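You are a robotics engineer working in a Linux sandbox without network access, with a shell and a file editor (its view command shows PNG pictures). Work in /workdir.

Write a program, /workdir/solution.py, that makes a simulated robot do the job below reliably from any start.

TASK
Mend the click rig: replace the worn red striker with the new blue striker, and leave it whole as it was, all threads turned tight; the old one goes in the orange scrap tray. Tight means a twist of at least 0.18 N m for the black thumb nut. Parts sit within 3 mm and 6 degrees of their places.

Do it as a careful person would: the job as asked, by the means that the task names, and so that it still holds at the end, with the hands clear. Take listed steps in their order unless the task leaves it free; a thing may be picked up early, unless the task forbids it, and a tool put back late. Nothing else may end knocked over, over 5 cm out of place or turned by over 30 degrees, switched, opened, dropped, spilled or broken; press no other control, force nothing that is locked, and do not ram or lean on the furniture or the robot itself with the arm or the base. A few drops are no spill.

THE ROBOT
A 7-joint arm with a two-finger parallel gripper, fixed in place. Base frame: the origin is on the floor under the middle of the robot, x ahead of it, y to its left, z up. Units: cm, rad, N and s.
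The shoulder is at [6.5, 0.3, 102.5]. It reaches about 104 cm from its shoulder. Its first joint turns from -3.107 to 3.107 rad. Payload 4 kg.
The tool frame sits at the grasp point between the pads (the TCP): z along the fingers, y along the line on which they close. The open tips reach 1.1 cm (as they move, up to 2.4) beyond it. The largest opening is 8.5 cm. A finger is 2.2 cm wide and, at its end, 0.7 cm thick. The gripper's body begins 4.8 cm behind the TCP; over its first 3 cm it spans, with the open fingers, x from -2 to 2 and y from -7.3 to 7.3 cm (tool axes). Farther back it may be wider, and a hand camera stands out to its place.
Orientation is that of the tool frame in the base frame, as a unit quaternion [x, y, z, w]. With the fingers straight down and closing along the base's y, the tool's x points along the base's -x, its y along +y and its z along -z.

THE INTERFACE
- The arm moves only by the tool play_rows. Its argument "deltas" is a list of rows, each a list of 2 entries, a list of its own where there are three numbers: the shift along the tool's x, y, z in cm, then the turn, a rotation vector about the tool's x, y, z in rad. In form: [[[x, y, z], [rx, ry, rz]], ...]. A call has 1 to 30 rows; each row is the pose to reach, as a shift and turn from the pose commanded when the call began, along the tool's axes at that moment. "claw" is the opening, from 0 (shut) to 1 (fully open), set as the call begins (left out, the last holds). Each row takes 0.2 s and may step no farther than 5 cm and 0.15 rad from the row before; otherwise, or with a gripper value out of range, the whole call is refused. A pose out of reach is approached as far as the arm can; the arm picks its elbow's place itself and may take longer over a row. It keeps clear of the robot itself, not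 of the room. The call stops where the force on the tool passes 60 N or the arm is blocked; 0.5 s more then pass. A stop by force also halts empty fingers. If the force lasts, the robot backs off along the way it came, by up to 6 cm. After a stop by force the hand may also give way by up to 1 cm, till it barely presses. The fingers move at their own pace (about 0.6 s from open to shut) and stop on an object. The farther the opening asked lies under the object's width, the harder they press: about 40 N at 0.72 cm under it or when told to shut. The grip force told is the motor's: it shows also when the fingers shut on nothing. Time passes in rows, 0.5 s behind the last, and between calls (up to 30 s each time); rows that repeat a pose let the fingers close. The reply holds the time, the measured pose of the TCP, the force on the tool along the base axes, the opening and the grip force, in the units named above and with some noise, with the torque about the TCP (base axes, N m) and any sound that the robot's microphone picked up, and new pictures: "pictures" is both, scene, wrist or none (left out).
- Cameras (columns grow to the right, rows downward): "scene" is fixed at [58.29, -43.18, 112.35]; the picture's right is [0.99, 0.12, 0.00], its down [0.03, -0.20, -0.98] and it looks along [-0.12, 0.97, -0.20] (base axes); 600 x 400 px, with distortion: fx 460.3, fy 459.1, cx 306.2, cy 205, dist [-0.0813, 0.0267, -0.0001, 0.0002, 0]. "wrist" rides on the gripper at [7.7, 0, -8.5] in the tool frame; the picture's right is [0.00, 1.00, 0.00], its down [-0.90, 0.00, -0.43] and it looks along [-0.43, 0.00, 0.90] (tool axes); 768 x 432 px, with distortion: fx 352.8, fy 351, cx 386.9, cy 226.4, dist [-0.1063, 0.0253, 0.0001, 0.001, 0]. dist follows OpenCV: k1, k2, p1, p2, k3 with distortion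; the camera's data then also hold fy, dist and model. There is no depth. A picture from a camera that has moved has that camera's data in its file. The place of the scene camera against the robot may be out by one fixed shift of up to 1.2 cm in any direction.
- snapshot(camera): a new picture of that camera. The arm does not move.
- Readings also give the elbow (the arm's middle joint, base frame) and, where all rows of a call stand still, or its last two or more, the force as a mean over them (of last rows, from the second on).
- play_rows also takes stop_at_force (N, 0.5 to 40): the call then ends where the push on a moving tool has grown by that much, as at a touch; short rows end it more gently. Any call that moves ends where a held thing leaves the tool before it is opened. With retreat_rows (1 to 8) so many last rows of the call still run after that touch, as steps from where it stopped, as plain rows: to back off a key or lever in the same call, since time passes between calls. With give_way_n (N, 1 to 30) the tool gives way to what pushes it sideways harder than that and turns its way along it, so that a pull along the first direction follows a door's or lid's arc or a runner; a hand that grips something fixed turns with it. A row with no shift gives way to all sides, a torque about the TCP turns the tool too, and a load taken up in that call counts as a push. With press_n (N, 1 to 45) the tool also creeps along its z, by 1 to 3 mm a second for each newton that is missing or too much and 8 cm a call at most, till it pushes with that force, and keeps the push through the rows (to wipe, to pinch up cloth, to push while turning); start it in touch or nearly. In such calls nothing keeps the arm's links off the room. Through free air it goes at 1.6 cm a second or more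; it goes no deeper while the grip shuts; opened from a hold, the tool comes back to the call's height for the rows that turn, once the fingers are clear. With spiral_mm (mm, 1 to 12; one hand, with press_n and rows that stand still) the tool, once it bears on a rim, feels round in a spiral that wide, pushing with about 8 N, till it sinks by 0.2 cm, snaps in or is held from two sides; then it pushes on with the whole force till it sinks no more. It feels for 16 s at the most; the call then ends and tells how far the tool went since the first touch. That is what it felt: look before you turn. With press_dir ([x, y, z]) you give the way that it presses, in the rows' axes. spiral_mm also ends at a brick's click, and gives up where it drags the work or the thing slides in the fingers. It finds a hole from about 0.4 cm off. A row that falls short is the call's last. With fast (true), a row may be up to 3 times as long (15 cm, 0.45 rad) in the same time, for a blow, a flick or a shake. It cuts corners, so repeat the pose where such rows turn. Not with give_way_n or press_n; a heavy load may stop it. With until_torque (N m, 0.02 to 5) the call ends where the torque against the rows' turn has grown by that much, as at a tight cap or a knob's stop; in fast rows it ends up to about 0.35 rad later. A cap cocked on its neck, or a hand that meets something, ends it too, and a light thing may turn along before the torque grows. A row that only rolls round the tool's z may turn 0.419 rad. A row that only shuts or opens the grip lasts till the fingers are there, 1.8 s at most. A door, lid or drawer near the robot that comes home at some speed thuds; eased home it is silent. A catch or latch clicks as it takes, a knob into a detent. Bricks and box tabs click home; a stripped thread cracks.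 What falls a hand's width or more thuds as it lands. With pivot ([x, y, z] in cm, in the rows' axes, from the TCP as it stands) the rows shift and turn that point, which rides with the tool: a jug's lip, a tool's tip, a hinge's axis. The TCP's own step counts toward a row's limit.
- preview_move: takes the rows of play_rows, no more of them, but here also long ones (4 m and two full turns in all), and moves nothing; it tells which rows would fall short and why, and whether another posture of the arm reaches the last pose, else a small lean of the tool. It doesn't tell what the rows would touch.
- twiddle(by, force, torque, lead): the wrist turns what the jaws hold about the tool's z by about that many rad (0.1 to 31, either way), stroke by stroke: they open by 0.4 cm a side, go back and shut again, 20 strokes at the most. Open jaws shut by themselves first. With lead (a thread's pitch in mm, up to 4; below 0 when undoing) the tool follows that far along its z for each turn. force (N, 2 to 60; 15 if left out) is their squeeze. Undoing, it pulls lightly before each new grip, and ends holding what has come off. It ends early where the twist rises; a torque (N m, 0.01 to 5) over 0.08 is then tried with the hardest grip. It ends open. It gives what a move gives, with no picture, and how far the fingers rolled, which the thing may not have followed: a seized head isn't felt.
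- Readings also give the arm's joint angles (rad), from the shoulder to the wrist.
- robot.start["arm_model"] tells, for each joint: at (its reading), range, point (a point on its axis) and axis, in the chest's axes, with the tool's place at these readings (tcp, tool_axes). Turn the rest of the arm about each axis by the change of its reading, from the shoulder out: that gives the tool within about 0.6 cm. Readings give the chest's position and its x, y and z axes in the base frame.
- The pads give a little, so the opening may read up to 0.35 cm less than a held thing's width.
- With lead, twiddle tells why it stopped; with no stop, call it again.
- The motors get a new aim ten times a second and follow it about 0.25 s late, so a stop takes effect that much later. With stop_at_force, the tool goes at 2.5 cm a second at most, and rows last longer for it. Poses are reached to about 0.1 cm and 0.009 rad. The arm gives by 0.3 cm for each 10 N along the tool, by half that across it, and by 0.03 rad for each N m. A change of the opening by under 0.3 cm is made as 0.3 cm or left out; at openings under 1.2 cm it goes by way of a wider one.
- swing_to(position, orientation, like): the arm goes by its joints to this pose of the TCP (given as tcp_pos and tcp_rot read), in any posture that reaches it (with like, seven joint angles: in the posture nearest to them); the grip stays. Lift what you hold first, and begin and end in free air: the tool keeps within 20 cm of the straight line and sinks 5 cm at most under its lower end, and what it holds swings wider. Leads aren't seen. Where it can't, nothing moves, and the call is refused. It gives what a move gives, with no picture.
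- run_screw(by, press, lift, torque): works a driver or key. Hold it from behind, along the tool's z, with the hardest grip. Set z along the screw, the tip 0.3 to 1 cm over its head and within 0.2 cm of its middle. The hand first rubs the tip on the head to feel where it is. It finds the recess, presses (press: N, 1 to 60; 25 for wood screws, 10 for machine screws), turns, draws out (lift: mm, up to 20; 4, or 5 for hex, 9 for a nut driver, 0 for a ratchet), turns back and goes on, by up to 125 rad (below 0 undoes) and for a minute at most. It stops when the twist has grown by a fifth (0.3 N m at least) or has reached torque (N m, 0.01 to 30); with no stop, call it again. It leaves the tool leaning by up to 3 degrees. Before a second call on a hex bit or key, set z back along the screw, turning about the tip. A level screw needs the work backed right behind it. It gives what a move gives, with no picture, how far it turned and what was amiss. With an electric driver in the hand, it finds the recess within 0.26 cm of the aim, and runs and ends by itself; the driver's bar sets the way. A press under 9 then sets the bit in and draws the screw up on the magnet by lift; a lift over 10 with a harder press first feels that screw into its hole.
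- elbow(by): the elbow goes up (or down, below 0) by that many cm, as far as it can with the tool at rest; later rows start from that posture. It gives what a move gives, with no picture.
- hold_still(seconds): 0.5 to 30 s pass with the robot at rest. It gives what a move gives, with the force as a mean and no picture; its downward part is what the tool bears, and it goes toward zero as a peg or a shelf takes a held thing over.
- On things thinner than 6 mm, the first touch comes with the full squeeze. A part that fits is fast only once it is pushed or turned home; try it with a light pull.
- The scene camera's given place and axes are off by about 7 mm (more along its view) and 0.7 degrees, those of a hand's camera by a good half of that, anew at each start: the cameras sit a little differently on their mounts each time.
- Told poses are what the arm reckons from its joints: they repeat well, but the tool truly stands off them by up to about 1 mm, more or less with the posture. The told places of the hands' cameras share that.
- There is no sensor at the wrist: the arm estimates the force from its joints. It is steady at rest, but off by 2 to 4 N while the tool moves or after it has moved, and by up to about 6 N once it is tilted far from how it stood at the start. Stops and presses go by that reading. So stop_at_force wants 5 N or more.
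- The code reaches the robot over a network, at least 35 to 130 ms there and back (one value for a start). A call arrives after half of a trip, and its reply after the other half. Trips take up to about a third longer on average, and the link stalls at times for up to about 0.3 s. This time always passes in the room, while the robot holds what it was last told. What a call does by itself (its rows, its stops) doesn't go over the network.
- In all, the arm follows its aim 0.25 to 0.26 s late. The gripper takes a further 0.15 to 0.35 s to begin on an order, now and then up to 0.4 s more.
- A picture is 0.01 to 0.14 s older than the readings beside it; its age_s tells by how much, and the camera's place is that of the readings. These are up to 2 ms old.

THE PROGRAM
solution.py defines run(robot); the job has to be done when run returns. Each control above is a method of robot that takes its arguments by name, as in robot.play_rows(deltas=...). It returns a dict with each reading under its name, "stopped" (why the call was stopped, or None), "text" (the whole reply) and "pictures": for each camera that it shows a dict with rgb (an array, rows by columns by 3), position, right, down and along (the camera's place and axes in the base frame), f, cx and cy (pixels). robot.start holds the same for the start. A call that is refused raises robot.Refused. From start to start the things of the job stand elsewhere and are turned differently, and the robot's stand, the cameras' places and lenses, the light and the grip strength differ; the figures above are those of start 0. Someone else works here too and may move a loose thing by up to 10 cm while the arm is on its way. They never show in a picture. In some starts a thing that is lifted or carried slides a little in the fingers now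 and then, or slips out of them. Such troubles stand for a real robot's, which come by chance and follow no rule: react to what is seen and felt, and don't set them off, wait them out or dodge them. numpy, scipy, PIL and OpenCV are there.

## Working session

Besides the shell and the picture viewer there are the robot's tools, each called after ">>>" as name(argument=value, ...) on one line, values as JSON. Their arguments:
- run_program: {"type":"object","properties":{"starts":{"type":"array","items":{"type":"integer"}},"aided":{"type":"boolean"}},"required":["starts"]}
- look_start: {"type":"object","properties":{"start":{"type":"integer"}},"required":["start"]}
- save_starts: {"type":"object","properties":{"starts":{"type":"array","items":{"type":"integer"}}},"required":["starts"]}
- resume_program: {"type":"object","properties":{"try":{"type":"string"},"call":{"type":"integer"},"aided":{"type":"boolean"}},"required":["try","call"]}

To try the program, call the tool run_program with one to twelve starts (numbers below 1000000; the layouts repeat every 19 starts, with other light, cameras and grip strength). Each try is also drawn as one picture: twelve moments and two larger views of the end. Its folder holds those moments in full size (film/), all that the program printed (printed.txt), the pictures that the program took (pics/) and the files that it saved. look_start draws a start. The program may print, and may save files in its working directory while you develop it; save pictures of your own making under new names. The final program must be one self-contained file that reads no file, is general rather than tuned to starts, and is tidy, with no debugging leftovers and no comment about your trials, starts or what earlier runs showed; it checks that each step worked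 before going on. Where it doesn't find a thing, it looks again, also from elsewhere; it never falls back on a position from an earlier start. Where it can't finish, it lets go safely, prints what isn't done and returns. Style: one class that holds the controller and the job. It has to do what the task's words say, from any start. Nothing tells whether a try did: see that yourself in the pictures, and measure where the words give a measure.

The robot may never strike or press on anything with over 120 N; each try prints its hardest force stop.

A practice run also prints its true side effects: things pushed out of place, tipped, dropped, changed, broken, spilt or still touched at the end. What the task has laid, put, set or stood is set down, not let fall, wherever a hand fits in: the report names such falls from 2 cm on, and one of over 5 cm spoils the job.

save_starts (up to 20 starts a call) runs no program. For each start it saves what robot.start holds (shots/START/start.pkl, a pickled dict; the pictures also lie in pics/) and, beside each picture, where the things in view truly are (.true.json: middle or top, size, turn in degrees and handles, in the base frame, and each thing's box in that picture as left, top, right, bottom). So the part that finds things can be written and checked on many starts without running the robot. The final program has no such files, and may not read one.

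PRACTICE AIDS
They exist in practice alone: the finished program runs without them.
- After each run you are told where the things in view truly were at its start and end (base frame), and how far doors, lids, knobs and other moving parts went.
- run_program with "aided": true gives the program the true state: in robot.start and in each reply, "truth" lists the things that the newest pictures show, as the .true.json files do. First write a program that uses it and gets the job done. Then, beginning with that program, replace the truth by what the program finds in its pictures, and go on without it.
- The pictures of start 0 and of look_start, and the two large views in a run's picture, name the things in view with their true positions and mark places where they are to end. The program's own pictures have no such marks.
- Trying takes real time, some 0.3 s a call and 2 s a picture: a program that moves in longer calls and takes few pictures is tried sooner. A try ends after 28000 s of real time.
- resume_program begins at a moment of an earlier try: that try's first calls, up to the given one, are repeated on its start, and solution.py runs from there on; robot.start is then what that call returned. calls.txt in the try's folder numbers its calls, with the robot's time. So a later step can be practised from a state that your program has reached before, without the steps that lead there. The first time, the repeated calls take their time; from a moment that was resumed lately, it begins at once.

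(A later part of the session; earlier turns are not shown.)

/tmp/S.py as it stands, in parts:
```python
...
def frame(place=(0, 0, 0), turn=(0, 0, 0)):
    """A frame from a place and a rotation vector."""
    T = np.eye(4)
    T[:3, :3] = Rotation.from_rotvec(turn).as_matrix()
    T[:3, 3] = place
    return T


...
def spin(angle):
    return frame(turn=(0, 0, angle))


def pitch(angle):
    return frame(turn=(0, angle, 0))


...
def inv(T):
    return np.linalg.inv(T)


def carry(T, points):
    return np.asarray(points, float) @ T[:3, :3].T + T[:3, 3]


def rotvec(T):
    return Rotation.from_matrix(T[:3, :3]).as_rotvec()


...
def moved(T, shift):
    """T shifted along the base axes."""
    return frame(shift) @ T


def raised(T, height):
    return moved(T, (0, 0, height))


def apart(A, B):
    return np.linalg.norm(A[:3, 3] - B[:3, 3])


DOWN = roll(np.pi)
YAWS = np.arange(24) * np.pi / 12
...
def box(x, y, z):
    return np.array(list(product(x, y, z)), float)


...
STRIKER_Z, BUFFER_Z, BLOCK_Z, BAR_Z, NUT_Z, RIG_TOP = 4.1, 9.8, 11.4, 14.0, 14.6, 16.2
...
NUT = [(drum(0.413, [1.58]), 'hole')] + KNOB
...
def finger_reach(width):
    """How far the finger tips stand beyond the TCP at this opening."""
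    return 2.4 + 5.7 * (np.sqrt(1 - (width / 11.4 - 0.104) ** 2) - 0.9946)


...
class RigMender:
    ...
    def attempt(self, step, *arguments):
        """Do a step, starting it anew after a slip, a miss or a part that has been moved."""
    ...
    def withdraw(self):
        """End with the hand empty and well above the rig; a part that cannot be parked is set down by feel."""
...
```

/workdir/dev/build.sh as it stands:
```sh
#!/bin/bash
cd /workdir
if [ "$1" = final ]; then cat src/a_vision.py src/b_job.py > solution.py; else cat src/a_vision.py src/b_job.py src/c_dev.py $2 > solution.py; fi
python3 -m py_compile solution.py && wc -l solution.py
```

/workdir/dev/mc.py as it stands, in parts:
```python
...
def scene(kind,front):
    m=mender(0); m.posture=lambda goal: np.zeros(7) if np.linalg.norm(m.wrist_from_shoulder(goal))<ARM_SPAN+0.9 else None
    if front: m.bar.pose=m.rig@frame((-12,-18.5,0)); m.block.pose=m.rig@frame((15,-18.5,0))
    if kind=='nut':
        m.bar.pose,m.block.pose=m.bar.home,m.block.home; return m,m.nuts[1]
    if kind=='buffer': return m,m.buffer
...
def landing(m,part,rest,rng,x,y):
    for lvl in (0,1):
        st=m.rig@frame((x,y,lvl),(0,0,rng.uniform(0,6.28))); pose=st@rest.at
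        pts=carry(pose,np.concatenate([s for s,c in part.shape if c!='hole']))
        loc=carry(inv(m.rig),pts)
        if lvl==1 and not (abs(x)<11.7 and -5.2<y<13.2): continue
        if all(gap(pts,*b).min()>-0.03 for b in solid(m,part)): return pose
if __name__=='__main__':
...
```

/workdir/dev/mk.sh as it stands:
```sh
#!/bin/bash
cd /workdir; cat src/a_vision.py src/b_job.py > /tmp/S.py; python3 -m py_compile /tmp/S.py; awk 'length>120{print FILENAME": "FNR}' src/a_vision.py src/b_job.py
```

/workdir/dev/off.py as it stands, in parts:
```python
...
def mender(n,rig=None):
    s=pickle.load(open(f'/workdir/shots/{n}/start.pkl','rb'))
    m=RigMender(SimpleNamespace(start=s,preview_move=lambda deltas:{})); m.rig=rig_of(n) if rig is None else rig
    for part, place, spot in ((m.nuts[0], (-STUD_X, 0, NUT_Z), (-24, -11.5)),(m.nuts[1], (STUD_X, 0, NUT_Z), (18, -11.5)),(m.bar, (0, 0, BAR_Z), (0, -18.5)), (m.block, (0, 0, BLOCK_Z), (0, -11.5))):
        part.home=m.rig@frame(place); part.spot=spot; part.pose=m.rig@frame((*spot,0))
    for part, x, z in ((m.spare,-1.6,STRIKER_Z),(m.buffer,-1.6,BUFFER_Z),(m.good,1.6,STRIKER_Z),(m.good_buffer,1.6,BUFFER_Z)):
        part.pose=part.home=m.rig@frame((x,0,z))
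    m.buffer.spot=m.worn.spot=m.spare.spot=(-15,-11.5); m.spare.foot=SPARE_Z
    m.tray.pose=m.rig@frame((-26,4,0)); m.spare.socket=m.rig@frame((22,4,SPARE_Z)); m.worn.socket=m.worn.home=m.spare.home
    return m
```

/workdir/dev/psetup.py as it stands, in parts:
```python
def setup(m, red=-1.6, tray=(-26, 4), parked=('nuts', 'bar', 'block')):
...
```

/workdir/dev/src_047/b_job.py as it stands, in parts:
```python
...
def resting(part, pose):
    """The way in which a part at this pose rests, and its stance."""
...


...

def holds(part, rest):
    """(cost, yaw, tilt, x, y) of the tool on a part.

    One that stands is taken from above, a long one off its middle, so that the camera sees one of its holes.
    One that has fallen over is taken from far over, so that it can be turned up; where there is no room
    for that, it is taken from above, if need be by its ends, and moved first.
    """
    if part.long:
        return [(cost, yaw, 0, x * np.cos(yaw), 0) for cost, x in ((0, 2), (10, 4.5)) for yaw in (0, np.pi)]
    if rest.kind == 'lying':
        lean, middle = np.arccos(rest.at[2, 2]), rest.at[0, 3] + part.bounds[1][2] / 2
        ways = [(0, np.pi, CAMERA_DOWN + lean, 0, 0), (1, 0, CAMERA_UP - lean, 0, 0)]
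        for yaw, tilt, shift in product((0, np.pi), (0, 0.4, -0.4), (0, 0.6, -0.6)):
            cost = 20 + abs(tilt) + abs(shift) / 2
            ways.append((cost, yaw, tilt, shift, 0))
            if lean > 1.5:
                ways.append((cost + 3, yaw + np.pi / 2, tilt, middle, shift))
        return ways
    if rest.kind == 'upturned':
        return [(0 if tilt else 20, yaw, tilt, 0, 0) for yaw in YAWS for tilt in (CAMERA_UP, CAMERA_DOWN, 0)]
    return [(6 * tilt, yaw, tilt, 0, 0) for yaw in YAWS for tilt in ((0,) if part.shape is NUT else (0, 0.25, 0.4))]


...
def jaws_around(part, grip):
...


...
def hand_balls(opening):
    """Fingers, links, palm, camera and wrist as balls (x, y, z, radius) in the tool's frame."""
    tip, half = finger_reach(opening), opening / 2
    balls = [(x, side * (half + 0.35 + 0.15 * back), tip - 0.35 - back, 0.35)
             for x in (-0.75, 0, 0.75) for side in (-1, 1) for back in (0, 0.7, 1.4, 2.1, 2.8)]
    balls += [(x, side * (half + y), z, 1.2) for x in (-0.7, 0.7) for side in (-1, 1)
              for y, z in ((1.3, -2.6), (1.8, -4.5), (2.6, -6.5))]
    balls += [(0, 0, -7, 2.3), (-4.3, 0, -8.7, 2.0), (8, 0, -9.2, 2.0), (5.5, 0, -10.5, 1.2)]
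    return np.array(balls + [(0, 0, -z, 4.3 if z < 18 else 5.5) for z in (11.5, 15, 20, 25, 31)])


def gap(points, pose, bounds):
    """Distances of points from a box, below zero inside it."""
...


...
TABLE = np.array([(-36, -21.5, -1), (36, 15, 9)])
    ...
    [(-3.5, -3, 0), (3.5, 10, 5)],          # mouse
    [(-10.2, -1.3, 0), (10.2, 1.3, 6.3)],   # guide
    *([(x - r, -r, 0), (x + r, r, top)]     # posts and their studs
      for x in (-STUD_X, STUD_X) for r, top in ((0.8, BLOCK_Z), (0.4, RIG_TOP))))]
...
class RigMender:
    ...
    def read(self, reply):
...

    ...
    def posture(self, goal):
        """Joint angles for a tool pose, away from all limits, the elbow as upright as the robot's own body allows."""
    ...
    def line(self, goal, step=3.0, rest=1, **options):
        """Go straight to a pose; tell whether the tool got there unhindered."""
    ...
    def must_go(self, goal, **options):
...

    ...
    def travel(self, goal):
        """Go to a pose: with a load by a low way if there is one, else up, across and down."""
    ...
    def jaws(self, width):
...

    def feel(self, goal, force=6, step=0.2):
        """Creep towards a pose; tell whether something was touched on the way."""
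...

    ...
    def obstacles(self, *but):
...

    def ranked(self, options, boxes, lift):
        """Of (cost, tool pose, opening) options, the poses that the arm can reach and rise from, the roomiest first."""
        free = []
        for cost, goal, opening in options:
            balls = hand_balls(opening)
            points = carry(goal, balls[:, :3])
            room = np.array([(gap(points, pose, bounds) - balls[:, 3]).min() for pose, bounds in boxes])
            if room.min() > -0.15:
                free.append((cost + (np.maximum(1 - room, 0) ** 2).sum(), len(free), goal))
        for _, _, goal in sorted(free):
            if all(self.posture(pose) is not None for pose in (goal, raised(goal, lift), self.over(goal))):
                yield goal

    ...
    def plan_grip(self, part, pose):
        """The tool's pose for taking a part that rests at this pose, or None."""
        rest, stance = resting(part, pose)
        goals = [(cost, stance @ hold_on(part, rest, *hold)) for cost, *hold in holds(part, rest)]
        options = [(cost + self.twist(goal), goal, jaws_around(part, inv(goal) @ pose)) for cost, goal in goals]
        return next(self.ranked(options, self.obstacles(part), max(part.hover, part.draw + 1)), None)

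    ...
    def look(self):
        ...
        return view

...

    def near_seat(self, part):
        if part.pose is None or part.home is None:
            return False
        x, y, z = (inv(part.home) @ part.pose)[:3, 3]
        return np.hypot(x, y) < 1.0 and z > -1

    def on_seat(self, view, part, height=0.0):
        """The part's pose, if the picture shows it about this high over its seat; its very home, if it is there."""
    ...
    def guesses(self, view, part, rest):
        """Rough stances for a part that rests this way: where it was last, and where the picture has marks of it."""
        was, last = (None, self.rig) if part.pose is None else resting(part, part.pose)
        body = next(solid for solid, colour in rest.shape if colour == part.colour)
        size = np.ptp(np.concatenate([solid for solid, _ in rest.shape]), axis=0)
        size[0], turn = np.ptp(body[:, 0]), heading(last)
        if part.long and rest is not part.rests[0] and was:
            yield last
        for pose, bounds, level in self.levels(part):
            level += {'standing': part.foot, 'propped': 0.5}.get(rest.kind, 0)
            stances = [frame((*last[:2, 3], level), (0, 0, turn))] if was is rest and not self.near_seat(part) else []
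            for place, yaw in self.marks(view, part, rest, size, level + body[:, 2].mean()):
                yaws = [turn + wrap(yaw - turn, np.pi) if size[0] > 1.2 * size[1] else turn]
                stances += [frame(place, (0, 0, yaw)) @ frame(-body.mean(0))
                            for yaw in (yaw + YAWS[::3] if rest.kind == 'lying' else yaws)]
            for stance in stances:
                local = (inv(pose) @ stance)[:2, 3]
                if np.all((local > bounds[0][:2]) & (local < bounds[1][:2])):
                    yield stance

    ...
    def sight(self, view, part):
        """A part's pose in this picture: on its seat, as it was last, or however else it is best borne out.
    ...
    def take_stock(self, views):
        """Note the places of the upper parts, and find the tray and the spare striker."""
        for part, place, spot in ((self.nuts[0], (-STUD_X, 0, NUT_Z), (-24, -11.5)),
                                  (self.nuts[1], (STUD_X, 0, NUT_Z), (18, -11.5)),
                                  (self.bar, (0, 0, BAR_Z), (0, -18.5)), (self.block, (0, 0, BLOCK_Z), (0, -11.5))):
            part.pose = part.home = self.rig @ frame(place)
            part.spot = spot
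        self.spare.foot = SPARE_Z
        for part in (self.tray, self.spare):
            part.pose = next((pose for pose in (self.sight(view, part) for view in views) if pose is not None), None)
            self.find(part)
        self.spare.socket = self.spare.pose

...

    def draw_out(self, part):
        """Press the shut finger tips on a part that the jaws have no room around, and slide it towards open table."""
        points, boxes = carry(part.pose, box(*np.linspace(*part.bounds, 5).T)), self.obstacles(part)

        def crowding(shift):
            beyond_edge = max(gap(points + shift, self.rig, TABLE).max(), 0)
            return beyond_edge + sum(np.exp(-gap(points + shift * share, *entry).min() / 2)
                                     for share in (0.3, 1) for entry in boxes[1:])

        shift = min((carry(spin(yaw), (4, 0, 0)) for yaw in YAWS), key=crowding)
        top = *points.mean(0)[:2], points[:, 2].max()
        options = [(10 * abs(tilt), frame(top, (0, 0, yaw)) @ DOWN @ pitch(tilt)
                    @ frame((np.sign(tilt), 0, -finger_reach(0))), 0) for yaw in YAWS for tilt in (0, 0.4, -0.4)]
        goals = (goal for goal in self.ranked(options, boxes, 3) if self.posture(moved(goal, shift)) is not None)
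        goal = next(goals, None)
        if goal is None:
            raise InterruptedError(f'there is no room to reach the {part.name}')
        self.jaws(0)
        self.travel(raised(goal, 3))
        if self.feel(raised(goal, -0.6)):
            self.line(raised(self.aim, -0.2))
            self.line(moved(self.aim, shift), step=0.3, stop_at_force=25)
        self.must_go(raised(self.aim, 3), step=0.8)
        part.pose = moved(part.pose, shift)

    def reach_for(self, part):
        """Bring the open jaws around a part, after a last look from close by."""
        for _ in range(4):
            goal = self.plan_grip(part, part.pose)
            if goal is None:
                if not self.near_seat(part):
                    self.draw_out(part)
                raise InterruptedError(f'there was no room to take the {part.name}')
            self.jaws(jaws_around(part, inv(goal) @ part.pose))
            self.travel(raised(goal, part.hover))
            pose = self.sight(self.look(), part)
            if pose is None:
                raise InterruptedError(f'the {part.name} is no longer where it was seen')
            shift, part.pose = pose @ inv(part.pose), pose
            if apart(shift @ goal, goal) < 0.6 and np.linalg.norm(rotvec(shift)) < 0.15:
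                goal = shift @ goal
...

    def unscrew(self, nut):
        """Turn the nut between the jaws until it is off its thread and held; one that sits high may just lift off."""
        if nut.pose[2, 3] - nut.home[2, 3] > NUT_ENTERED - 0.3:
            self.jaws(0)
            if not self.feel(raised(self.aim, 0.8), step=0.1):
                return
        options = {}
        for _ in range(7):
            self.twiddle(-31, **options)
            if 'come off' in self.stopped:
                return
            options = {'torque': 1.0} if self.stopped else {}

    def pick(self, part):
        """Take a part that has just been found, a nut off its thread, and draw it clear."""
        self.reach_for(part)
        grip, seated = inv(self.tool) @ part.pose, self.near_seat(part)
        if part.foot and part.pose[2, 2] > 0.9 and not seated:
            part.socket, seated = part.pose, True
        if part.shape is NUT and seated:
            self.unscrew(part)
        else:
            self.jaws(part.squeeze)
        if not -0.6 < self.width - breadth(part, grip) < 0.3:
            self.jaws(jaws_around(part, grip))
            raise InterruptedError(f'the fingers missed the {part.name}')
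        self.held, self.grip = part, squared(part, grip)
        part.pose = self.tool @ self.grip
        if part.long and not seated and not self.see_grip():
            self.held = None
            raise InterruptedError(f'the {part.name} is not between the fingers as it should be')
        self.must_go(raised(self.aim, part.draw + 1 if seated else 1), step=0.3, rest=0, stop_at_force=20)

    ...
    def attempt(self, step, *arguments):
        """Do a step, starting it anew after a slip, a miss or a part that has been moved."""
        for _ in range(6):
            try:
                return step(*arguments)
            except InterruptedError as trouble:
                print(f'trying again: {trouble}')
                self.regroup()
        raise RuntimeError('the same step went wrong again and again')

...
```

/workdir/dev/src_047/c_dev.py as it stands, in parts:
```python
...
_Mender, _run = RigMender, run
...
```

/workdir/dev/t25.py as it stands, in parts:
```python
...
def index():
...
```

```bash
cd /workdir; python3 - <<'E'
p='src/b_job.py'; s=open(p).read()
def sub(a,b):
    global s
    assert s.count(a)==1,(s.count(a),a); s=s.replace(a,b)
sub("""                                  (self.bar, (0, 0, BAR_Z), (0, -18.5)), (self.block, (0, 0, BLOCK_Z), (0, -11.5))):
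""","""                                  (self.bar, (0, 0, BAR_Z), (-12, -18.5)), (self.block, (0, 0, BLOCK_Z), (15, -18.5))):
""")
sub("for x in (-0.75, 0, 0.75) for side","for x in (-0.88, 0, 0.88) for side")
sub('''                free.append((cost + (np.maximum(1 - room, 0) ** 2).sum(), len(free), goal))
''','''                free.append((cost + (np.maximum(1 - room, 0) ** 2).sum() + 30 * (room.min() < 0.05), len(free), goal))
''')
sub('''def holds(part, rest):
''','''def holds(part, rest, seated):
''')
sub('''    return [(6 * tilt, yaw, tilt, 0, 0) for yaw in YAWS for tilt in ((0,) if part.shape is NUT else (0, 0.25, 0.4))]
''','''    if part.shape is NUT:
        return [(20 * abs(tilt), yaw, tilt, 0, 0) for yaw in YAWS for tilt in ((0,) if seated else (0, 0.3, 0.5))]
    return [(6 * tilt, yaw, tilt, 0, 0) for yaw in YAWS for tilt in (0, 0.25, 0.4)]
''')
sub("for cost, *hold in holds(part, rest)]","for cost, *hold in holds(part, rest, near_seat(part))]")
sub('''    def near_seat(self, part):
        if part.pose is None or part.home is None:
            return False
        x, y, z = (inv(part.home) @ part.pose)[:3, 3]
        return np.hypot(x, y) < 1.0 and z > -1

''','')
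s=s.replace('self.near_seat(','near_seat(')
sub('''def holds(part, rest, seated):''','''def near_seat(part):
    if part.pose is None or part.home is None:
        return False
    x, y, z = (inv(part.home) @ part.pose)[:3, 3]
    return np.hypot(x, y) < 1.0 and z > -1


def in_stand(part):
    return part.foot > 0 and part.pose[2, 2] > 0.9 and not near_seat(part)


def holds(part, rest):''')
sub("holds(part, rest, near_seat(part))]","holds(part, rest)]")
sub("((0,) if seated else (0, 0.3, 0.5))]","((0,) if near_seat(part) else (0, 0.3, 0.5))]")
sub("(20 * abs(tilt), yaw, tilt, 0, 0) for yaw in YAWS for tilt in ((0,) if","(20 * tilt, yaw, tilt, 0, 0) for yaw in YAWS for tilt in ((0,) if")
a=s.index("    def draw_out(self, part):"); b=s.index("    def unscrew(self, nut):")
s=s[:a]+'''    def draw_out(self, part):
        """Press the shut finger tips on a part that the jaws have no room around, and draw it towards open table.

        The tips lie along the way and touch near their front edge, so that a part that rolls stays under them.
        """
        points, boxes = carry(part.pose, box(*np.linspace(*part.bounds, 5).T)), self.obstacles(part)

        def crowding(shift):
            beyond_edge = max(gap(points + shift, self.rig, TABLE).max(), 0)
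            return beyond_edge + sum(np.exp(-gap(points + shift * share, *entry).min() / 2)
                                     for share in (0.3, 1) for entry in boxes[1:])

        way = min(YAWS, key=lambda yaw: crowding(carry(spin(yaw), (3, 0, 0))))
        shift = carry(spin(way), (3, 0, 0))
        top = np.r_[points.mean(0)[:2], points[:, 2].max()] - shift / 4
        options = [(10 * abs(tilt) + 5 * abs(np.sin(yaw)), frame(top, (0, 0, way + yaw)) @ DOWN @ pitch(tilt)
                    @ frame((np.sign(tilt), 0, -finger_reach(0))), 0) for yaw in YAWS for tilt in (0, 0.4, -0.4)]
        goals = (goal for goal in self.ranked(options, boxes, 3) if self.posture(moved(goal, shift)) is not None)
        goal = next(goals, None)
        if goal is None:
            raise InterruptedError(f'there is no room to reach the {part.name}')
        self.jaws(0)
        self.travel(raised(goal, 3))
        if self.feel(raised(goal, -0.6)):
            self.line(moved(self.aim, shift), step=0.3, stop_at_force=25)
        self.must_go(raised(self.aim, 3), step=0.4)
        part.pose = moved(part.pose, shift)

    def reach_for(self, part):
        """Bring the open jaws around a part, after a last look from close by; tell whether they had the room."""
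        for _ in range(4):
            goal = self.plan_grip(part, part.pose)
            if goal is None:
                return False
            self.jaws(jaws_around(part, inv(goal) @ part.pose))
            self.travel(raised(goal, part.hover))
            pose = self.sight(self.look(), part)
            if pose is None:
                raise InterruptedError(f'the {part.name} is no longer where it was seen')
            shift, part.pose = pose @ inv(part.pose), pose
            if apart(shift @ goal, goal) < 0.6 and np.linalg.norm(rotvec(shift)) < 0.15:
                goal = shift @ goal
                self.must_go(raised(goal, part.hover - 0.8), step=0.4, rest=0)
                if self.line(goal, step=0.4, rest=2, stop_at_force=10) or apart(self.tool, goal) < 0.3:
                    return True
                self.must_go(raised(goal, part.hover), step=0.8)
                return False
        raise InterruptedError(f'the {part.name} does not keep still')

'''+s[b:]
sub('''        self.reach_for(part)
        grip, seated = inv(self.tool) @ part.pose, near_seat(part)
        if part.foot and part.pose[2, 2] > 0.9 and not seated:
            part.socket, seated = part.pose, True
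''','''        has_room = self.reach_for(part)
        grip, seated = inv(self.tool) @ part.pose, near_seat(part) or in_stand(part)
        if not has_room:
            if not seated:
                self.draw_out(part)
            raise InterruptedError(f'the jaws had no room around the {part.name}')
        if in_stand(part):
            part.socket = part.pose
''')
sub('''        for _ in range(6):
            try:
                return step(*arguments)''','''        for _ in range(9):
            try:
                return step(*arguments)''')
open(p,'w').write(s)
E
dev/mk.sh; cd dev; sed -i 's/for kind,front in .*:$/for kind,front in (("buffer",1),("striker",1),("nut",1)):/; s/min()>-0.03/min()>-0.06/' mc.py; python3 mc.py 2>/dev/null; grep -n "near_seat" ../src/c_dev.py x5.py
```

```text
buffer front standing up1.0 ok 0.83 | on plate 0.37 ok 0.55 | off plate ok 1.00
buffer front lying up0.0 ok 0.89 | on plate 0.29 ok 0.64 | off plate ok 1.00
striker front lying up0.0 ok 0.97 | on plate 0.22 ok 0.88 | off plate ok 1.00
nut front standing up1.0 ok 0.87 | on plate 0.23 ok 0.44 | off plate ok 1.00
nut front lying up0.0 ok 0.89 | on plate 0.21 ok 0.50 | off plate ok 1.00
nut front upturned up-1.0 ok 0.91 | on plate 0.25 ok 0.65 | off plate ok 1.00
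nut front lying up0.8 ok 0.95 | on plate 0.00 ok nan | off plate ok 0.95
```

```bash
cd /workdir; python3 - <<'E'
p='src/b_job.py'; s=open(p).read()
a='''            self.line(moved(self.aim, shift), step=0.3, stop_at_force=25)
'''
assert a in s
s=s.replace(a,"            self.line(raised(self.aim, -0.2))\n"+a)
open(p,'w').write(s)
E
dev/mk.sh; cd dev; cat > mc2.py <<'E'
from mc import *
def outcome(m,part,pose):
    m.jaws=m.travel=m.must_go=m.line=lambda *a,**k:True; m.feel=lambda *a,**k:True
    part.pose=pose
    for k in range(3):
        if m.plan_grip(part,part.pose) is not None: return '.12'[k]
        try: m.draw_out(part)
        except InterruptedError: return 'X'
        loc=(inv(m.rig)@part.pose)[:3,3]
        if (abs(loc[0])>12 or loc[1]<-5.5) and resting(part,part.pose)[1][2,3]>75.5: part.pose=raised(part.pose,-1)
    return 'x'
for kind,k in (('buffer',0),('buffer',1),('striker',1),('nut',0),('nut',1)):
    m,part=scene(kind,1); rng=np.random.default_rng(0); rest=part.rests[k]; print(kind,rest.kind)
    for y in (12,9,6,4.5,3,1.5,0,-1.5,-2.5,-3.5,-4.5,-6.3,-7,-8):
        row=''
        for x in np.arange(0,15,1.):
            pose=landing(m,part,rest,rng,x,y); row+=' ' if pose is None else outcome(m,part,pose)
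        print(f'{y:5.1f} {row}',flush=True)
E
time python3 mc2.py
```

```text
buffer standing
 12.0 xx.......... ..
  9.0      ....... ..
  6.0      ....... ..
  4.5      1...... ..
  3.0      1X..X.. ..
  1.5      XXX  XX 1.
  0.0      XXX   X 1.
 -1.5      XXX  XX ..
 -2.5      XXXXXX. ..
 -3.5     ........ ..
 -4.5 ............ ..
 -6.3 ...............
 -7.0 ...............
 -8.0 ...............
buffer lying
 12.0 1111.1...... 11
  9.0      ....... 1.
  6.0      ....... ..
  4.5      X1.1... 1.
  3.0      XXXXX.1  .
  1.5      XXXX X.  .
  0.0      XXX   . ..
 -1.5      XXX   .  .
 -2.5      XX.XX.. ..
 -3.5     ........ ..
 -4.5 X........... ..
 -6.3    .. .  . . ..
 -7.0 ...............
 -8.0 ...............
striker lying
 12.0  .. .1......  1
  9.0       ......  .
  6.0         ....  .
  4.5       x1 x..   
  3.0       11.1X.   
  1.5           X.  .
  0.0          XX    
 -1.5       X  X..   
 -2.5       X2 X..  .
 -3.5        .X...   
 -4.5    ..... ...   
 -6.3            .  .
 -7.0       . .     .
 -8.0 .... ..     ...
nut standing
 12.0 221.........  .
  9.0      .......  .
  6.0      .......  .
  4.5      X1111..  .
  3.0      XXXXXX.  .
  1.5      XXX   X  .
  0.0      XX  X X  .
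 -1.5      XXX   X  .
 -2.5      XXXXXXX  .
 -3.5      XXXX1..  .
 -4.5 ............  .
 -6.3              ..
 -7.0 ...............
 -8.0 ...............
nut lying
 12.0 1211.11..... 11
  9.0      .......  .
  6.0      11.....  .
  4.5      1.11.1.  .
  3.0      XXXXX.1 1.
  1.5      XXX  XX ..
  0.0       X   X.  .
 -1.5      XXX   X ..
 -2.5      XXXXX.. ..
 -3.5    XX.X.....  .
 -4.5 . .......... ..
 -6.3   ..   11  . ..
 -7.0 ...............
 -8.0 ...............
real	0m26.086s
user	0m26.182s
sys	0m0.052s
```

```bash
cd /workdir; python3 - <<'E'
p='src/b_job.py'; s=open(p).read()
def sub(a,b):
    global s
    assert s.count(a)==1,(s.count(a),a); s=s.replace(a,b)
sub("for yaw in YAWS for tilt in (0, 0.4, -0.4)]\n        goals","for yaw in YAWS for tilt in (0, 0.4, -0.4, 0.7)]\n        goals")
sub("    [(-10.2, -1.3, 0), (10.2, 1.3, 6.3)],   # guide\n","    [(-10.8, -1.7, 0), (10.8, 1.7, 6.3)],   # guide, as wide as the parts above it\n")
open(p,'w').write(s)
E
dev/mk.sh; cd dev; python3 mc2.py | paste - - - - - - - - - - - - - - - | tr '\t' '\n' | awk '{a[(NR-1)%15]=a[(NR-1)%15] sprintf("%-24s",$0)} END{for(i=0;i<15;i++)print a[i]}'
```

```text
buffer standing         buffer lying            striker lying           nut standing            nut lying               
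 12.0 xx.......... ..    12.0 1111.1...... 11    12.0  .. .1......  1    12.0 221.........  .    12.0 1211.11..... 11   
  9.0      ....... ..     9.0      ....... 1.     9.0       ......  .     9.0      .......  .     9.0      .......  .   
  6.0      ....... ..     6.0      X...... ..     6.0         ....  .     6.0      X......  .     6.0      11.1...  .   
  4.5      1...... ..     4.5      X1.1... 1.     4.5       x1 x..        4.5      X11111.  .     4.5      1.1111.  .   
  3.0      XXXXXX. ..     3.0      XXXXXXX  .     3.0       X1.1X.        3.0      XXXXXXX  .     3.0      XXXXXXX 1.   
  1.5      XXX  XX 1.     1.5      XXXX XX  .     1.5           X.  .     1.5      XXX   X  .     1.5      XXX  XX ..   
  0.0      XXX   X 1.     0.0      XXX   X ..     0.0          XX         0.0      XX  X X  .     0.0       X   X.  .   
 -1.5      XXX  XX ..    -1.5      XXX   .  .    -1.5       X  X..       -1.5      XXX   X  .    -1.5      XXX   X ..   
 -2.5      XXXXXX. ..    -2.5      XXXXX.. ..    -2.5       XX X..  .    -2.5      XXXXXXX  .    -2.5      XXXXX.. ..   
 -3.5     X....1.. ..    -3.5     ........ ..    -3.5        .X...       -3.5      XXXX11.  .    -3.5    XX.XX....  .   
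 -4.5 ............ ..    -4.5 X........... ..    -4.5    ..... ...       -4.5 ............  .    -4.5 . .......... ..   
 -6.3 ...............    -6.3    .. .  . . ..    -6.3            .  .    -6.3              ..    -6.3   ..   11  . ..   
 -7.0 ...............    -7.0 ...............    -7.0       . .     .    -7.0 ...............    -7.0 ...............   
 -8.0 ...............    -8.0 ...............    -8.0 .... ..     ...    -8.0 ...............    -8.0 ...............   
```

```bash
cd /workdir; python3 - <<'E'
p='src/b_job.py'; s=open(p).read()
def sub(a,b):
    global s
    assert s.count(a)==1,(s.count(a),a); s=s.replace(a,b)
sub("for yaw in YAWS for tilt in (0, 0.4, -0.4, 0.7)]\n        goals","for yaw in YAWS for tilt in (0, 0.4, -0.4)]\n        goals")
sub("    [(-10.8, -1.7, 0), (10.8, 1.7, 6.3)],   # guide, as wide as the parts above it\n","    [(-10.2, -1.3, 0), (10.2, 1.3, 6.3)],   # guide\n")
open(p,'w').write(s)
E
dev/mk.sh; sed -i 's/(m.bar, (0, 0, BAR_Z), (0, -18.5)), (m.block, (0, 0, BLOCK_Z), (0, -11.5))/(m.bar, (0, 0, BAR_Z), (-12, -18.5)), (m.block, (0, 0, BLOCK_Z), (15, -18.5))/' dev/off.py; cat dev/p808.py; head -c 600 dev/cal808.txt; cat dev/cal.py | head -40; sed -n 1,40p runs/047_start904/calls.txt | tr '\n' ';'
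```

```text
def mend(m):
    setup(m); m.cross_to(m.lookout(2, -10)); m.look()
    good = next(t for t in m.robot.truth if t['name'] == 'blue striker'); red = -np.sign(carry(inv(m.rig), good['centre'])[0]) * 1.6
    setup(m, red=red); m.buffer.pose = m.rig @ frame((-15, -11.5, 0)); m.spare.pose = m.rig @ frame((17, -8, 2))
    m.attempt(m.put_on, m.spare); print('done')
    m.withdraw()
_Mender.mend = mend
RIG0=np.array([[0.7088154908243488, 0.7053939324713797, 0.0, 46.27501685637747], [-0.7053939324713796, 0.7088154908243488, 0.0, 44.34359484526395], [0.0, 0.0, 1.0, 75.0], [0.0, 0.0, 0.0, 1.0]]); MOUNT0=np.array([[0.9999965343834172, -0.0007736026173935972, 0.0025164975949006946, -0.5748993122248339], [0.000762983305480506, 0.9999908126849902, 0.00421810408690952, -0.1284324944243903], [-0.0025197376114066412, -0.004216169422924857, 0.9999879373461295, 0.01871393348143402], [0.0, 0.0, 0.0, 1.0]])
"""usage: cal.py RUN -> rig and mount from a run's survey pictures"""
import sys, glob, json; sys.path.insert(0,'/tmp')
from S import *
from PIL import Image
def load(f):
    d=json.load(open(f.replace('.png','.json'))); d['rgb']=np.array(Image.open(f).convert('RGB')); return make_view(d)
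def pics(run): return sorted(glob.glob(f'/workdir/runs/{run}/pics/*_wrist.png'),key=lambda f:int(f.split('/')[-1].split('_')[0]))
def cal(run,rig):
    views=[load(f) for f in pics(run) if not f.split('/')[-1].startswith('000')][:7]
    f=fit(views,rig,RIG,(1,1,0,0,0,0.05),(),(1,1,1,.02,.02,.02),(48,24,12,6,3,2.5)); print('match',f.match,file=sys.stderr); return f.pose,f.mount
if __name__=='__main__':
    x,y,a=map(float,sys.argv[2:5]); r,m=cal(sys.argv[1],frame((x,y,75),(0,0,np.radians(a))))
    print(f'RIG0=np.array({r.tolist()}); MOUNT0=np.array({m.tolist()})')
1 2.0 s swing_to;2 3.5 s swing_to;3 14.7 s swing_to;4 15.8 s hold_still;5 15.8 s snapshot;6 17.6 s swing_to;7 18.7 s hold_still;8 18.8 s snapshot;9 24.1 s swing_to;10 25.2 s hold_still;11 25.3 s snapshot;12 30.5 s swing_to;13 31.6 s hold_still;14 31.7 s snapshot;15 41.7 s swing_to;16 42.8 s hold_still;17 42.9 s snapshot;18 44.6 s swing_to;19 45.7 s hold_still;20 45.8 s snapshot;21 47.0 s swing_to;22 48.1 s hold_still;23 48.2 s snapshot;24 51.0 s play_rows;25 52.2 s play_rows;26 55.7 s play_rows;27 56.7 s play_rows;28 58.7 s play_rows;29 59.7 s play_rows;30 61.2 s play_rows;31 63.3 s swing_to;32 64.4 s hold_still;33 64.5 s snapshot;34 68.1 s swing_to;35 69.2 s hold_still;36 69.2 s snapshot;37 72.1 s swing_to;38 73.2 s hold_still;39 73.3 s snapshot;40 74.8 s play_rows;
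```

```bash
cd /workdir; head -c 300 dev/arm.txt; echo; tail -c 400 dev/arm.txt; tail -25 runs/039_start808/solution.py | cut -c1-200
```

```text
ARM={'at': [1.4865, 0.49794, -1.00234, 1.34879, 0.41452, 1.51372, 0.68626], 'range': [[-3.05433, 3.05433], [-2.19911, 2.19911], [-3.05433, 3.05433], [0.03491, 2.53073], [-3.05433, 3.05433], [-2.04204, 2.04204], [-3.05433, 3.05433]], 'point': [[6.0, 0.0, -12.84], [6.54, -0.05, 0.0], [8.02, 9.91, 18.4
 35.68], [-16.17, 38.93, 18.93]], 'axis': [[0.0, 0.0, 1.0], [-0.9964, 0.0842, 0.0], [-0.0402, -0.4759, -0.8786], [-0.5988, -0.6924, 0.4025], [0.7714, -0.6338, 0.0573], [-0.6348, -0.7727, 0.0005], [0.0001, 0.0005, 1.0]], 'slides': [False, False, False, False, False, False, False], 'tcp': [-16.18, 38.92, 4.73], 'tool_axes': [[-1.0, 0.0015, 0.0001], [0.0015, 1.0, -0.0005], [-0.0001, -0.0005, -1.0]]}
        spy.m = _Mender(r); instrument(spy, spy.m); return spy.m
    RigMender = make
    try: _run(spy); AFTER(spy.m)
    except Exception:
        T(traceback.format_exc()); raise
    finally:
        pickle.dump((spy.log, spy.cal), open('log.pkl', 'wb')); pickle.dump(spy.states, open('states.pkl', 'wb'))
RIG0=np.array([[0.7088154908243488, 0.7053939324713797, 0.0, 46.27501685637747], [-0.7053939324713796, 0.7088154908243488, 0.0, 44.34359484526395], [0.0, 0.0, 1.0, 75.0], [0.0, 0.0, 0.0, 1.0]]); MOUNT

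def setup(m, red=-1.6, tray=(-26, 4), parked=('nuts', 'bar', 'block')):
    m.rig, m.mount = RIG0, MOUNT0
    for part, place, spot in ((m.nuts[0], (-STUD_X, 0, NUT_Z), (-24, -11.5)),(m.nuts[1], (STUD_X, 0, NUT_Z), (18, -11.5)),(m.bar, (0, 0, BAR_Z), (0, -18.5)), (m.block, (0, 0, BLOCK_Z), (0, -11.5))):
        part.home=m.rig@frame(place); part.spot=spot; part.pose=m.rig@frame((*spot,0))
    for part, x, z in ((m.spare,red,STRIKER_Z),(m.buffer,red,BUFFER_Z),(m.good,-red,STRIKER_Z),(m.good_buffer,-red,BUFFER_Z)):
        part.pose=part.home=m.rig@frame((x,0,z))
    m.buffer.spot=m.worn.spot=m.spare.spot=(-15,-11.5); m.spare.foot=SPARE_Z
    m.tray.pose=m.rig@frame((*tray,0)); m.spare.socket=m.rig@frame((22,4,SPARE_Z)); m.worn.socket=m.worn.home=m.spare.home

def mend(m):
    setup(m); m.cross_to(m.lookout(2, -10)); m.look()
    good = next(t for t in m.robot.truth if t['name'] == 'blue striker'); red = -np.sign(carry(inv(m.rig), good['centre'])[0]) * 1.6
    setup(m, red=red); m.buffer.pose = m.rig @ frame((-15, -11.5, 0)); m.spare.pose = m.rig @ frame((17, -8, 2))
    m.attempt(m.put_on, m.spare); print('done')
    m.withdraw()
_Mender.mend = mend
```

```bash
cd /workdir; python3 dev/cal.py 047_start904 53.4 30.1 -45 > dev/cal904.txt; cat > dev/p904.py <<'E'

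def mend(m):
    setup(m); m.worn.pose = None; m.buffer.pose = m.rig @ frame((-3, -3, 12))
    m.attempt(m.put_on, m.buffer); print('done')
    m.withdraw()
_Mender.mend = mend
E
dev/build.sh dev "dev/cal904.txt dev/psetup.py dev/p904.py"
```

```text
1651 solution.py
match 0.9451840250587314
```

>>> resume_program(try="047_start904", call=224, aided=true)

```text
start 904: the program ran to its end; ended at 1028 s after 133 calls; force stops 0; side effects: none; picture: runs/048_start904/film.png
truly, at the start (base frame, cm): new blue striker middle [71.8, 17.3, 79.0], turned -45.0 degrees; blue striker middle [54.5, 28.9, 82.4], turned -45.0 degrees; orange buffer middle [52.3, 31.2, 85.5], turned -45.0 degrees; orange buffer middle [54.5, 28.9, 85.5], turned -45.0 degrees; white coil block middle [53.4, 30.1, 87.7], turned -45.0 degrees; yellow clamp bar middle [53.4, 30.1, 89.3], turned -45.0 degrees; black thumb nut middle [47.2, 36.3, 90.4], turned -45.0 degrees; black thumb nut middle [59.6, 23.8, 90.4], turned -45.0 degrees; worn red striker middle [52.3, 31.2, 82.4], turned -45.0 degrees; orange scrap tray top [37.8, 51.3, 75.4], turned -45.0 degrees
truly, at the end (base frame, cm): new blue striker middle [52.3, 31.1, 82.4], turned -45.0 degrees; blue striker middle [54.5, 28.9, 82.4], turned -45.0 degrees; orange buffer middle [52.2, 31.1, 85.5], turned 65.0 degrees; orange buffer middle [54.5, 28.9, 85.5], turned -45.0 degrees; white coil block middle [45.7, 21.6, 76.3], turned -46.0 degrees; yellow clamp bar middle [40.3, 16.9, 75.3], turned -45.0 degrees; black thumb nut middle [28.2, 38.9, 75.8], turned 44.0 degrees; black thumb nut middle [58.0, 9.2, 75.8], turned 0.0 degrees; worn red striker middle [36.7, 51.9, 76.2], turned 88.0 degrees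; orange scrap tray top [37.8, 51.3, 75.4], turned -45.0 degrees; right mouse button middle [53.3, 32.5, 78.9], turned to -0.0 degrees (shut 0.0, open 1.0); left mouse button middle [55.9, 30.0, 78.9], turned to -0.0 degrees (shut 0.0, open 1.0); yellow speed button middle [55.8, 32.4, 79.6], slid to -0.0 (shut 0.0, open 0.1); yellow thumb button middle [57.8, 30.1, 78.4], slid to -0.0 (shut 0.0, open 0.1); frosted light guide middle [57.2, 33.9, 79.0], turned -45.0 degrees; finished mouse middle [56.5, 33.1, 78.1], turned -45.0 degrees
truly, parts that move: right mouse button turns from 0 (shut) to 1 (open) degrees: -0 at the start, -0 to -0 on the way, -0 at the end; left mouse button turns from 0 (shut) to 1 (open) degrees: -0 at the start, -0 to -0 on the way, -0 at the end; yellow speed button slides from 0 (shut) to 1 (open) mm: -0 at the start, -0 to -0 on the way, -0 at the end; yellow thumb button slides from 0 (shut) to 1 (open) mm: -0 at the start, -0 to -0 on the way, -0 at the end; scroll wheel turns from 0 (shut) to 360 (open) degrees: -0 at the start, -0 to -0 on the way, -0 at the end
trying again: the jaws had no room around the buffer
trying again: the jaws had no room around the buffer
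trying again: the jaws had no room around the buffer
trying again: the jaws had no room around the buffer
trying again: the jaws had no room around the buffer
done
```

```bash
cd /workdir; grep -v "fit m\|preview\|hold_\|snap\|swing" runs/048_start904/trace.txt | cut -c1-150 | grep -v "^--- \(find\|regroup\)" | head -120
```

```text
=== step 0 put_on buffer call 0
[1] play_ t=736.7 [-2.01 -1.23 22.71] y-0.2 w=3.37 Fz=-1.5  
    sight buffer lying [-2.06 -6.43  0.  ] y133.6 up0.000 err [-0.08  0.03  0.09] tilt 90
--- pick buffer
[5] play_ t=741.0 [-1.01 -3.02 24.01] y-0.2 w=0.0 Fz=-0.9 claw=0.00 
[7] play_ t=746.5 [-1.37 -6.01  6.97] y45.1 w=0.0 Fz=-1.0  
[8] play_ t=751.2 [-1.39 -6.04  3.82] y45.1 w=0.0 Fz=1.4 stop_at_force=6.00 stopped in row 18 TOUCH
[9] play_ t=752.2 [-1.4  -6.02  3.78] y45.1 w=0.0 Fz=4.9  
[10] play_ t=755.0 [-3.33 -8.1   3.86] y45.0 w=0.0 Fz=5.7 stop_at_force=25.00 
[11] play_ t=757.4 [-3.46 -8.17  6.56] y45.1 w=0.0 Fz=-2.6  
!!! pick: the jaws had no room around the buffer
[12] play_ t=758.8 [-3.47 -8.16  6.56] y45.1 w=3.4 Fz=-2.7 claw=0.40 
[13] play_ t=760.4 [-3.5  -8.19  8.59] y45.1 w=3.4 Fz=-1.1 stop_at_force=20.00 
[14] play_ t=762.1 [-3.51 -8.22 22.71] y45.1 w=3.4 Fz=-0.9  
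    sight buffer lying [-3.28 -7.72  0.  ] y143.3 up0.000 err [-0.    0.03  0.09] tilt 90
--- pick buffer
[18] play_ t=767.9 [-1.57 -9.21 24.  ] y-0.0 w=0.0 Fz=-1.7 claw=0.00 
[20] play_ t=780.0 [-2.35 -7.86  7.  ] y179.8 w=0.0 Fz=-2.8  
[21] play_ t=784.2 [-2.32 -7.83  3.85] y179.8 w=0.0 Fz=1.3 stop_at_force=6.00 stopped in row 18 TOUCH
[22] play_ t=785.2 [-2.31 -7.78  3.85] y179.8 w=0.0 Fz=3.2  
[23] play_ t=788.0 [-5.37 -7.81  3.79] y-179.9 w=0.0 Fz=4.5 stop_at_force=25.00 
[24] play_ t=790.4 [-5.31 -7.88  6.67] y-179.9 w=0.0 Fz=-1.4  
!!! pick: the jaws had no room around the buffer
[25] play_ t=791.8 [-5.31 -7.88  6.66] y-179.9 w=3.4 Fz=-1.3 claw=0.40 
[26] play_ t=793.3 [-5.36 -7.85  8.62] y-179.9 w=3.4 Fz=-1.1 stop_at_force=20.00 
[27] play_ t=795.1 [-5.33 -7.89 22.7 ] y-179.9 w=3.4 Fz=-2.3  
    sight buffer lying [-5.35 -7.61  0.  ] y139.0 up0.000 err [-0.03  0.06  0.09] tilt 90
--- pick buffer
[31] play_ t=807.5 [-3.52 -8.27 24.01] y0.2 w=0.0 Fz=-0.2 claw=0.00 
[33] play_ t=819.7 [-4.39 -7.77  6.96] y-179.9 w=0.0 Fz=-2.3  
[34] play_ t=824.0 [-4.43 -7.72  3.84] y-179.9 w=0.0 Fz=0.9 stop_at_force=6.00 stopped in row 18 TOUCH
[35] play_ t=824.9 [-4.41 -7.67  3.81] y-179.9 w=0.0 Fz=2.5  
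[36] play_ t=827.7 [-7.42 -7.8   3.82] y-179.9 w=0.0 Fz=2.7 stop_at_force=25.00 
[37] play_ t=830.1 [-7.43 -7.77  6.64] y-179.9 w=0.0 Fz=-1.8  
!!! pick: the jaws had no room around the buffer
[38] play_ t=831.5 [-7.43 -7.77  6.64] y-179.9 w=3.4 Fz=-1.7 claw=0.40 
[39] play_ t=833.1 [-7.45 -7.76  8.66] y-179.9 w=3.4 Fz=-1.4 stop_at_force=20.00 
[40] play_ t=834.7 [-7.41 -7.79 22.75] y-179.9 w=3.4 Fz=-0.8  
    sight buffer lying [-7.22 -7.46  0.  ] y139.5 up0.000 err [-0.06  0.08  0.09] tilt 90
--- pick buffer
[44] play_ t=847.3 [-5.67 -8.2  24.01] y0.2 w=0.0 Fz=0.5 claw=0.00 
[46] play_ t=860.2 [-6.34 -7.38  6.97] y-165.1 w=0.0 Fz=-1.2  
[47] play_ t=864.5 [-6.3  -7.31  3.85] y-165.1 w=0.0 Fz=1.6 stop_at_force=6.00 stopped in row 18 TOUCH
[48] play_ t=865.5 [-6.32 -7.34  3.82] y-165.1 w=0.0 Fz=3.6  
[49] play_ t=868.5 [-9.06 -8.2   3.84] y-165.1 w=0.0 Fz=5.3 stop_at_force=25.00 
[50] play_ t=870.9 [-9.24 -8.2   6.61] y-165.0 w=0.0 Fz=-0.5  
!!! pick: the jaws had no room around the buffer
[51] play_ t=872.1 [-9.24 -8.2   6.62] y-165.0 w=3.4 Fz=-0.6 claw=0.40 
[52] play_ t=873.7 [-9.24 -8.17  8.63] y-165.0 w=3.4 Fz=-0.6 stop_at_force=20.00 
[53] play_ t=875.4 [-9.22 -8.25 22.72] y-165.0 w=3.4 Fz=1.0  
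    sight buffer lying [-9.17 -7.89  0.  ] y141.4 up0.000 err [-0.03  0.08  0.09] tilt 90
--- pick buffer
[57] play_ t=889.2 [-7.46 -8.82 23.93] y0.2 w=0.0 Fz=-0.5 claw=0.00 
[59] play_ t=902.0 [-8.27 -7.91  6.94] y-165.3 w=0.0 Fz=0.6  
[60] play_ t=906.5 [-8.27 -7.79  3.84] y-165.3 w=0.0 Fz=1.8 stop_at_force=6.00 stopped in row 18 TOUCH
[61] play_ t=907.5 [-8.27 -7.74  3.82] y-165.3 w=0.0 Fz=3.6  
[62] play_ t=910.5 [-11.05  -8.56   3.77] y-164.9 w=0.0 Fz=4.5 stop_at_force=25.00 
[63] play_ t=912.9 [-11.23  -8.6    6.61] y-164.9 w=0.0 Fz=-1.9  
!!! pick: the jaws had no room around the buffer
[64] play_ t=914.1 [-11.24  -8.59   6.61] y-164.9 w=3.4 Fz=-2.0 claw=0.40 
[65] play_ t=915.7 [-11.15  -8.62   8.58] y-164.9 w=3.4 Fz=-1.0 stop_at_force=20.00 
[66] play_ t=917.4 [-11.16  -8.63  22.67] y-164.9 w=3.4 Fz=-1.3  
    sight buffer lying [-10.4  -7.8   0. ] y142.0 up0.000 err [0.02 0.02 0.09] tilt 90
--- pick buffer
[70] play_ t=930.6 [-9.4  -9.24 24.  ] y0.2 w=3.4 Fz=-1.9 claw=0.40 
[72] play_ t=936.0 [-9.92 -8.15  6.08] y-38.0 w=3.4 Fz=-0.4  
    sight buffer lying [-10.38  -7.84   0.  ] y139.4 up0.000 err [ 0.03 -0.02  0.09] tilt 90
[74] play_ t=937.4 [-9.89 -8.22  5.21] y-40.7 w=3.4 Fz=0.6  
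[75] play_ t=939.8 [-9.9  -8.25  2.55] y-40.7 w=3.4 Fz=0.3 stop_at_force=10.00 
[76] play_ t=941.2 [-9.89 -8.24  2.57] y-40.7 w=1.28 Fz=0.8 claw=0.09 
[77] play_ t=942.6 [-9.94 -8.24  3.63] y-40.7 w=1.28 Fz=-0.5 stop_at_force=20.00 
--- park buffer
[81] play_ t=944.4 [-9.95 -8.22  6.14] y-40.7 w=1.28 Fz=-0.9  
[82] play_ t=945.7 [-14.57 -11.94   6.08] y-44.9 w=1.28 Fz=-0.6  
    grip True [ 0.27 -0.    1.76] p90.0 err [-4.62 -3.68  3.62] tilt 90
[83] play_ t=947.3 [-14.54 -11.92   4.01] y-44.9 w=1.28 Fz=-0.1 stop_at_force=10.00 
[84] play_ t=950.0 [-14.55 -11.94   2.58] y-44.9 w=1.28 Fz=-0.6 stop_at_force=6.00 stopped in row 10 TOUCH
--- release 
[85] play_ t=951.2 [-14.55 -11.93   2.58] y-44.9 w=3.4 Fz=-1.1 claw=0.40 
[86] play_ t=953.0 [-14.57 -11.89   6.04] y-44.9 w=3.4 Fz=-0.1  
[87] play_ t=954.8 [-14.57 -11.98  22.76] y-45.0 w=3.4 Fz=-0.6  
    sight buffer lying [-14.98 -11.49   0.  ] y135.6 up0.000 err [-0.06 -0.01  0.09] tilt 90
--- pick buffer
[91] play_ t=960.0 [-12.39 -12.16  24.  ] y-0.3 w=3.4 Fz=-0.2 claw=0.40 
[93] play_ t=969.3 [-15.79 -10.75   6.21] y135.3 w=3.4 Fz=1.1  
    sight buffer lying [-15.1  -11.45   0.  ] y135.3 up0.000 err [-0.17  0.04  0.09] tilt 90
[95] play_ t=970.7 [-15.89 -10.74   5.39] y135.4 w=3.4 Fz=0.6  
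[96] play_ t=973.1 [-15.86 -10.64   2.73] y135.4 w=3.4 Fz=0.3 stop_at_force=10.00 
[97] play_ t=975.0 [-15.86 -10.65   2.72] y135.4 w=1.28 Fz=0.4 claw=0.09 
[98] play_ t=976.4 [-15.86 -10.62   3.75] y135.4 w=1.28 Fz=0.6 stop_at_force=20.00 
--- park buffer
[102] play_ t=977.9 [-15.84 -10.65   6.28] y135.4 w=1.28 Fz=0.8  
[103] play_ t=983.4 [-16.69 -12.52   5.85] y30.2 w=1.28 Fz=0.8  
[104] play_ t=984.4 [-16.68 -12.52   5.51] y30.2 w=1.28 Fz=1.2  
    grip True [-0.37 -0.03  2.77] p-51.6 err [-0.23  0.11  3.5 ] tilt 90
[105] play_ t=986.2 [-16.68 -12.55   3.5 ] y30.2 w=1.28 Fz=1.2 stop_at_force=10.00 
[106] play_ t=988.6 [-16.7  -12.53   2.32] y30.2 w=1.28 Fz=1.8 stop_at_force=6.00 stopped in row 9 TOUCH
--- release 
[107] play_ t=989.8 [-16.7  -12.52   2.32] y30.2 w=3.4 Fz=1.7 claw=0.40 
[108] play_ t=991.5 [-16.65 -12.57   5.8 ] y30.2 w=3.4 Fz=2.6  
[109] play_ t=993.7 [-16.68 -12.53  22.68] y29.9 w=3.4 Fz=1.4  
    sight buffer standing [-14.93 -11.48   0.  ] y30.0 up1.000 err [-0.01  0.    0.  ] tilt 0
--- pick buffer
[113] play_ t=999.3 [-12.96 -11.53  23.98] y-0.0 w=3.4 Fz=-1.1 claw=0.40 
[115] play_ t=1002.9 [-14.93 -11.49   6.17] y-0.0 w=3.4 Fz=-1.3  
    sight buffer standing [-14.97 -11.46   0.  ] y30.0 up1.000 err [-0.04  0.03  0.  ] tilt 0
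[117] play_ t=1004.3 [-14.92 -11.5    5.39] y-0.0 w=3.4 Fz=-0.8  
[118] play_ t=1006.7 [-14.97 -11.46   2.67] y-0.0 w=3.4 Fz=1.5 stop_at_force=10.00 
[119] play_ t=1008.4 [-14.97 -11.46   2.69] y-0.0 w=1.33 Fz=1.5 claw=0.09 
[120] play_ t=1009.8 [-14.94 -11.5    3.68] y-0.0 w=1.33 Fz=-0.3 stop_at_force=20.00 
--- seat buffer
[123] play_ t=1011.1 [-14.95 -11.46   6.21] y-0.0 w=1.33 Fz=-1.0  
[124] play_ t=1014.5 [-1.6  -0.01 15.9 ] y-0.0 w=1.28 Fz=-1.1  
    grip True [ 0.   -0.01  2.67] p0.2 err [-0.05  0.09 -0.07] tilt 0
[126] play_ t=1016.7 [-1.6  -0.03 13.95] y-0.0 w=1.28 Fz=-0.2 stop_at_force=10.00 
[127] play_ t=1021.6 [-1.6  -0.01 12.47] y-0.0 w=1.48 Fz=-0.2 stop_at_force=6.00 stopped in row 22 TOUCH
    grip True [ 0.01 -0.01  2.67] p0.2 err [-0.04  0.09  0.  ] tilt 0
--- release 
[129] play_ t=1023.0 [-1.61 -0.02 12.47] y-0.0 w=3.4 Fz=-0.4 claw=0.40 
[130] play_ t=1024.8 [-1.58 -0.02 15.99] y-0.0 w=3.4 Fz=0.3  
```

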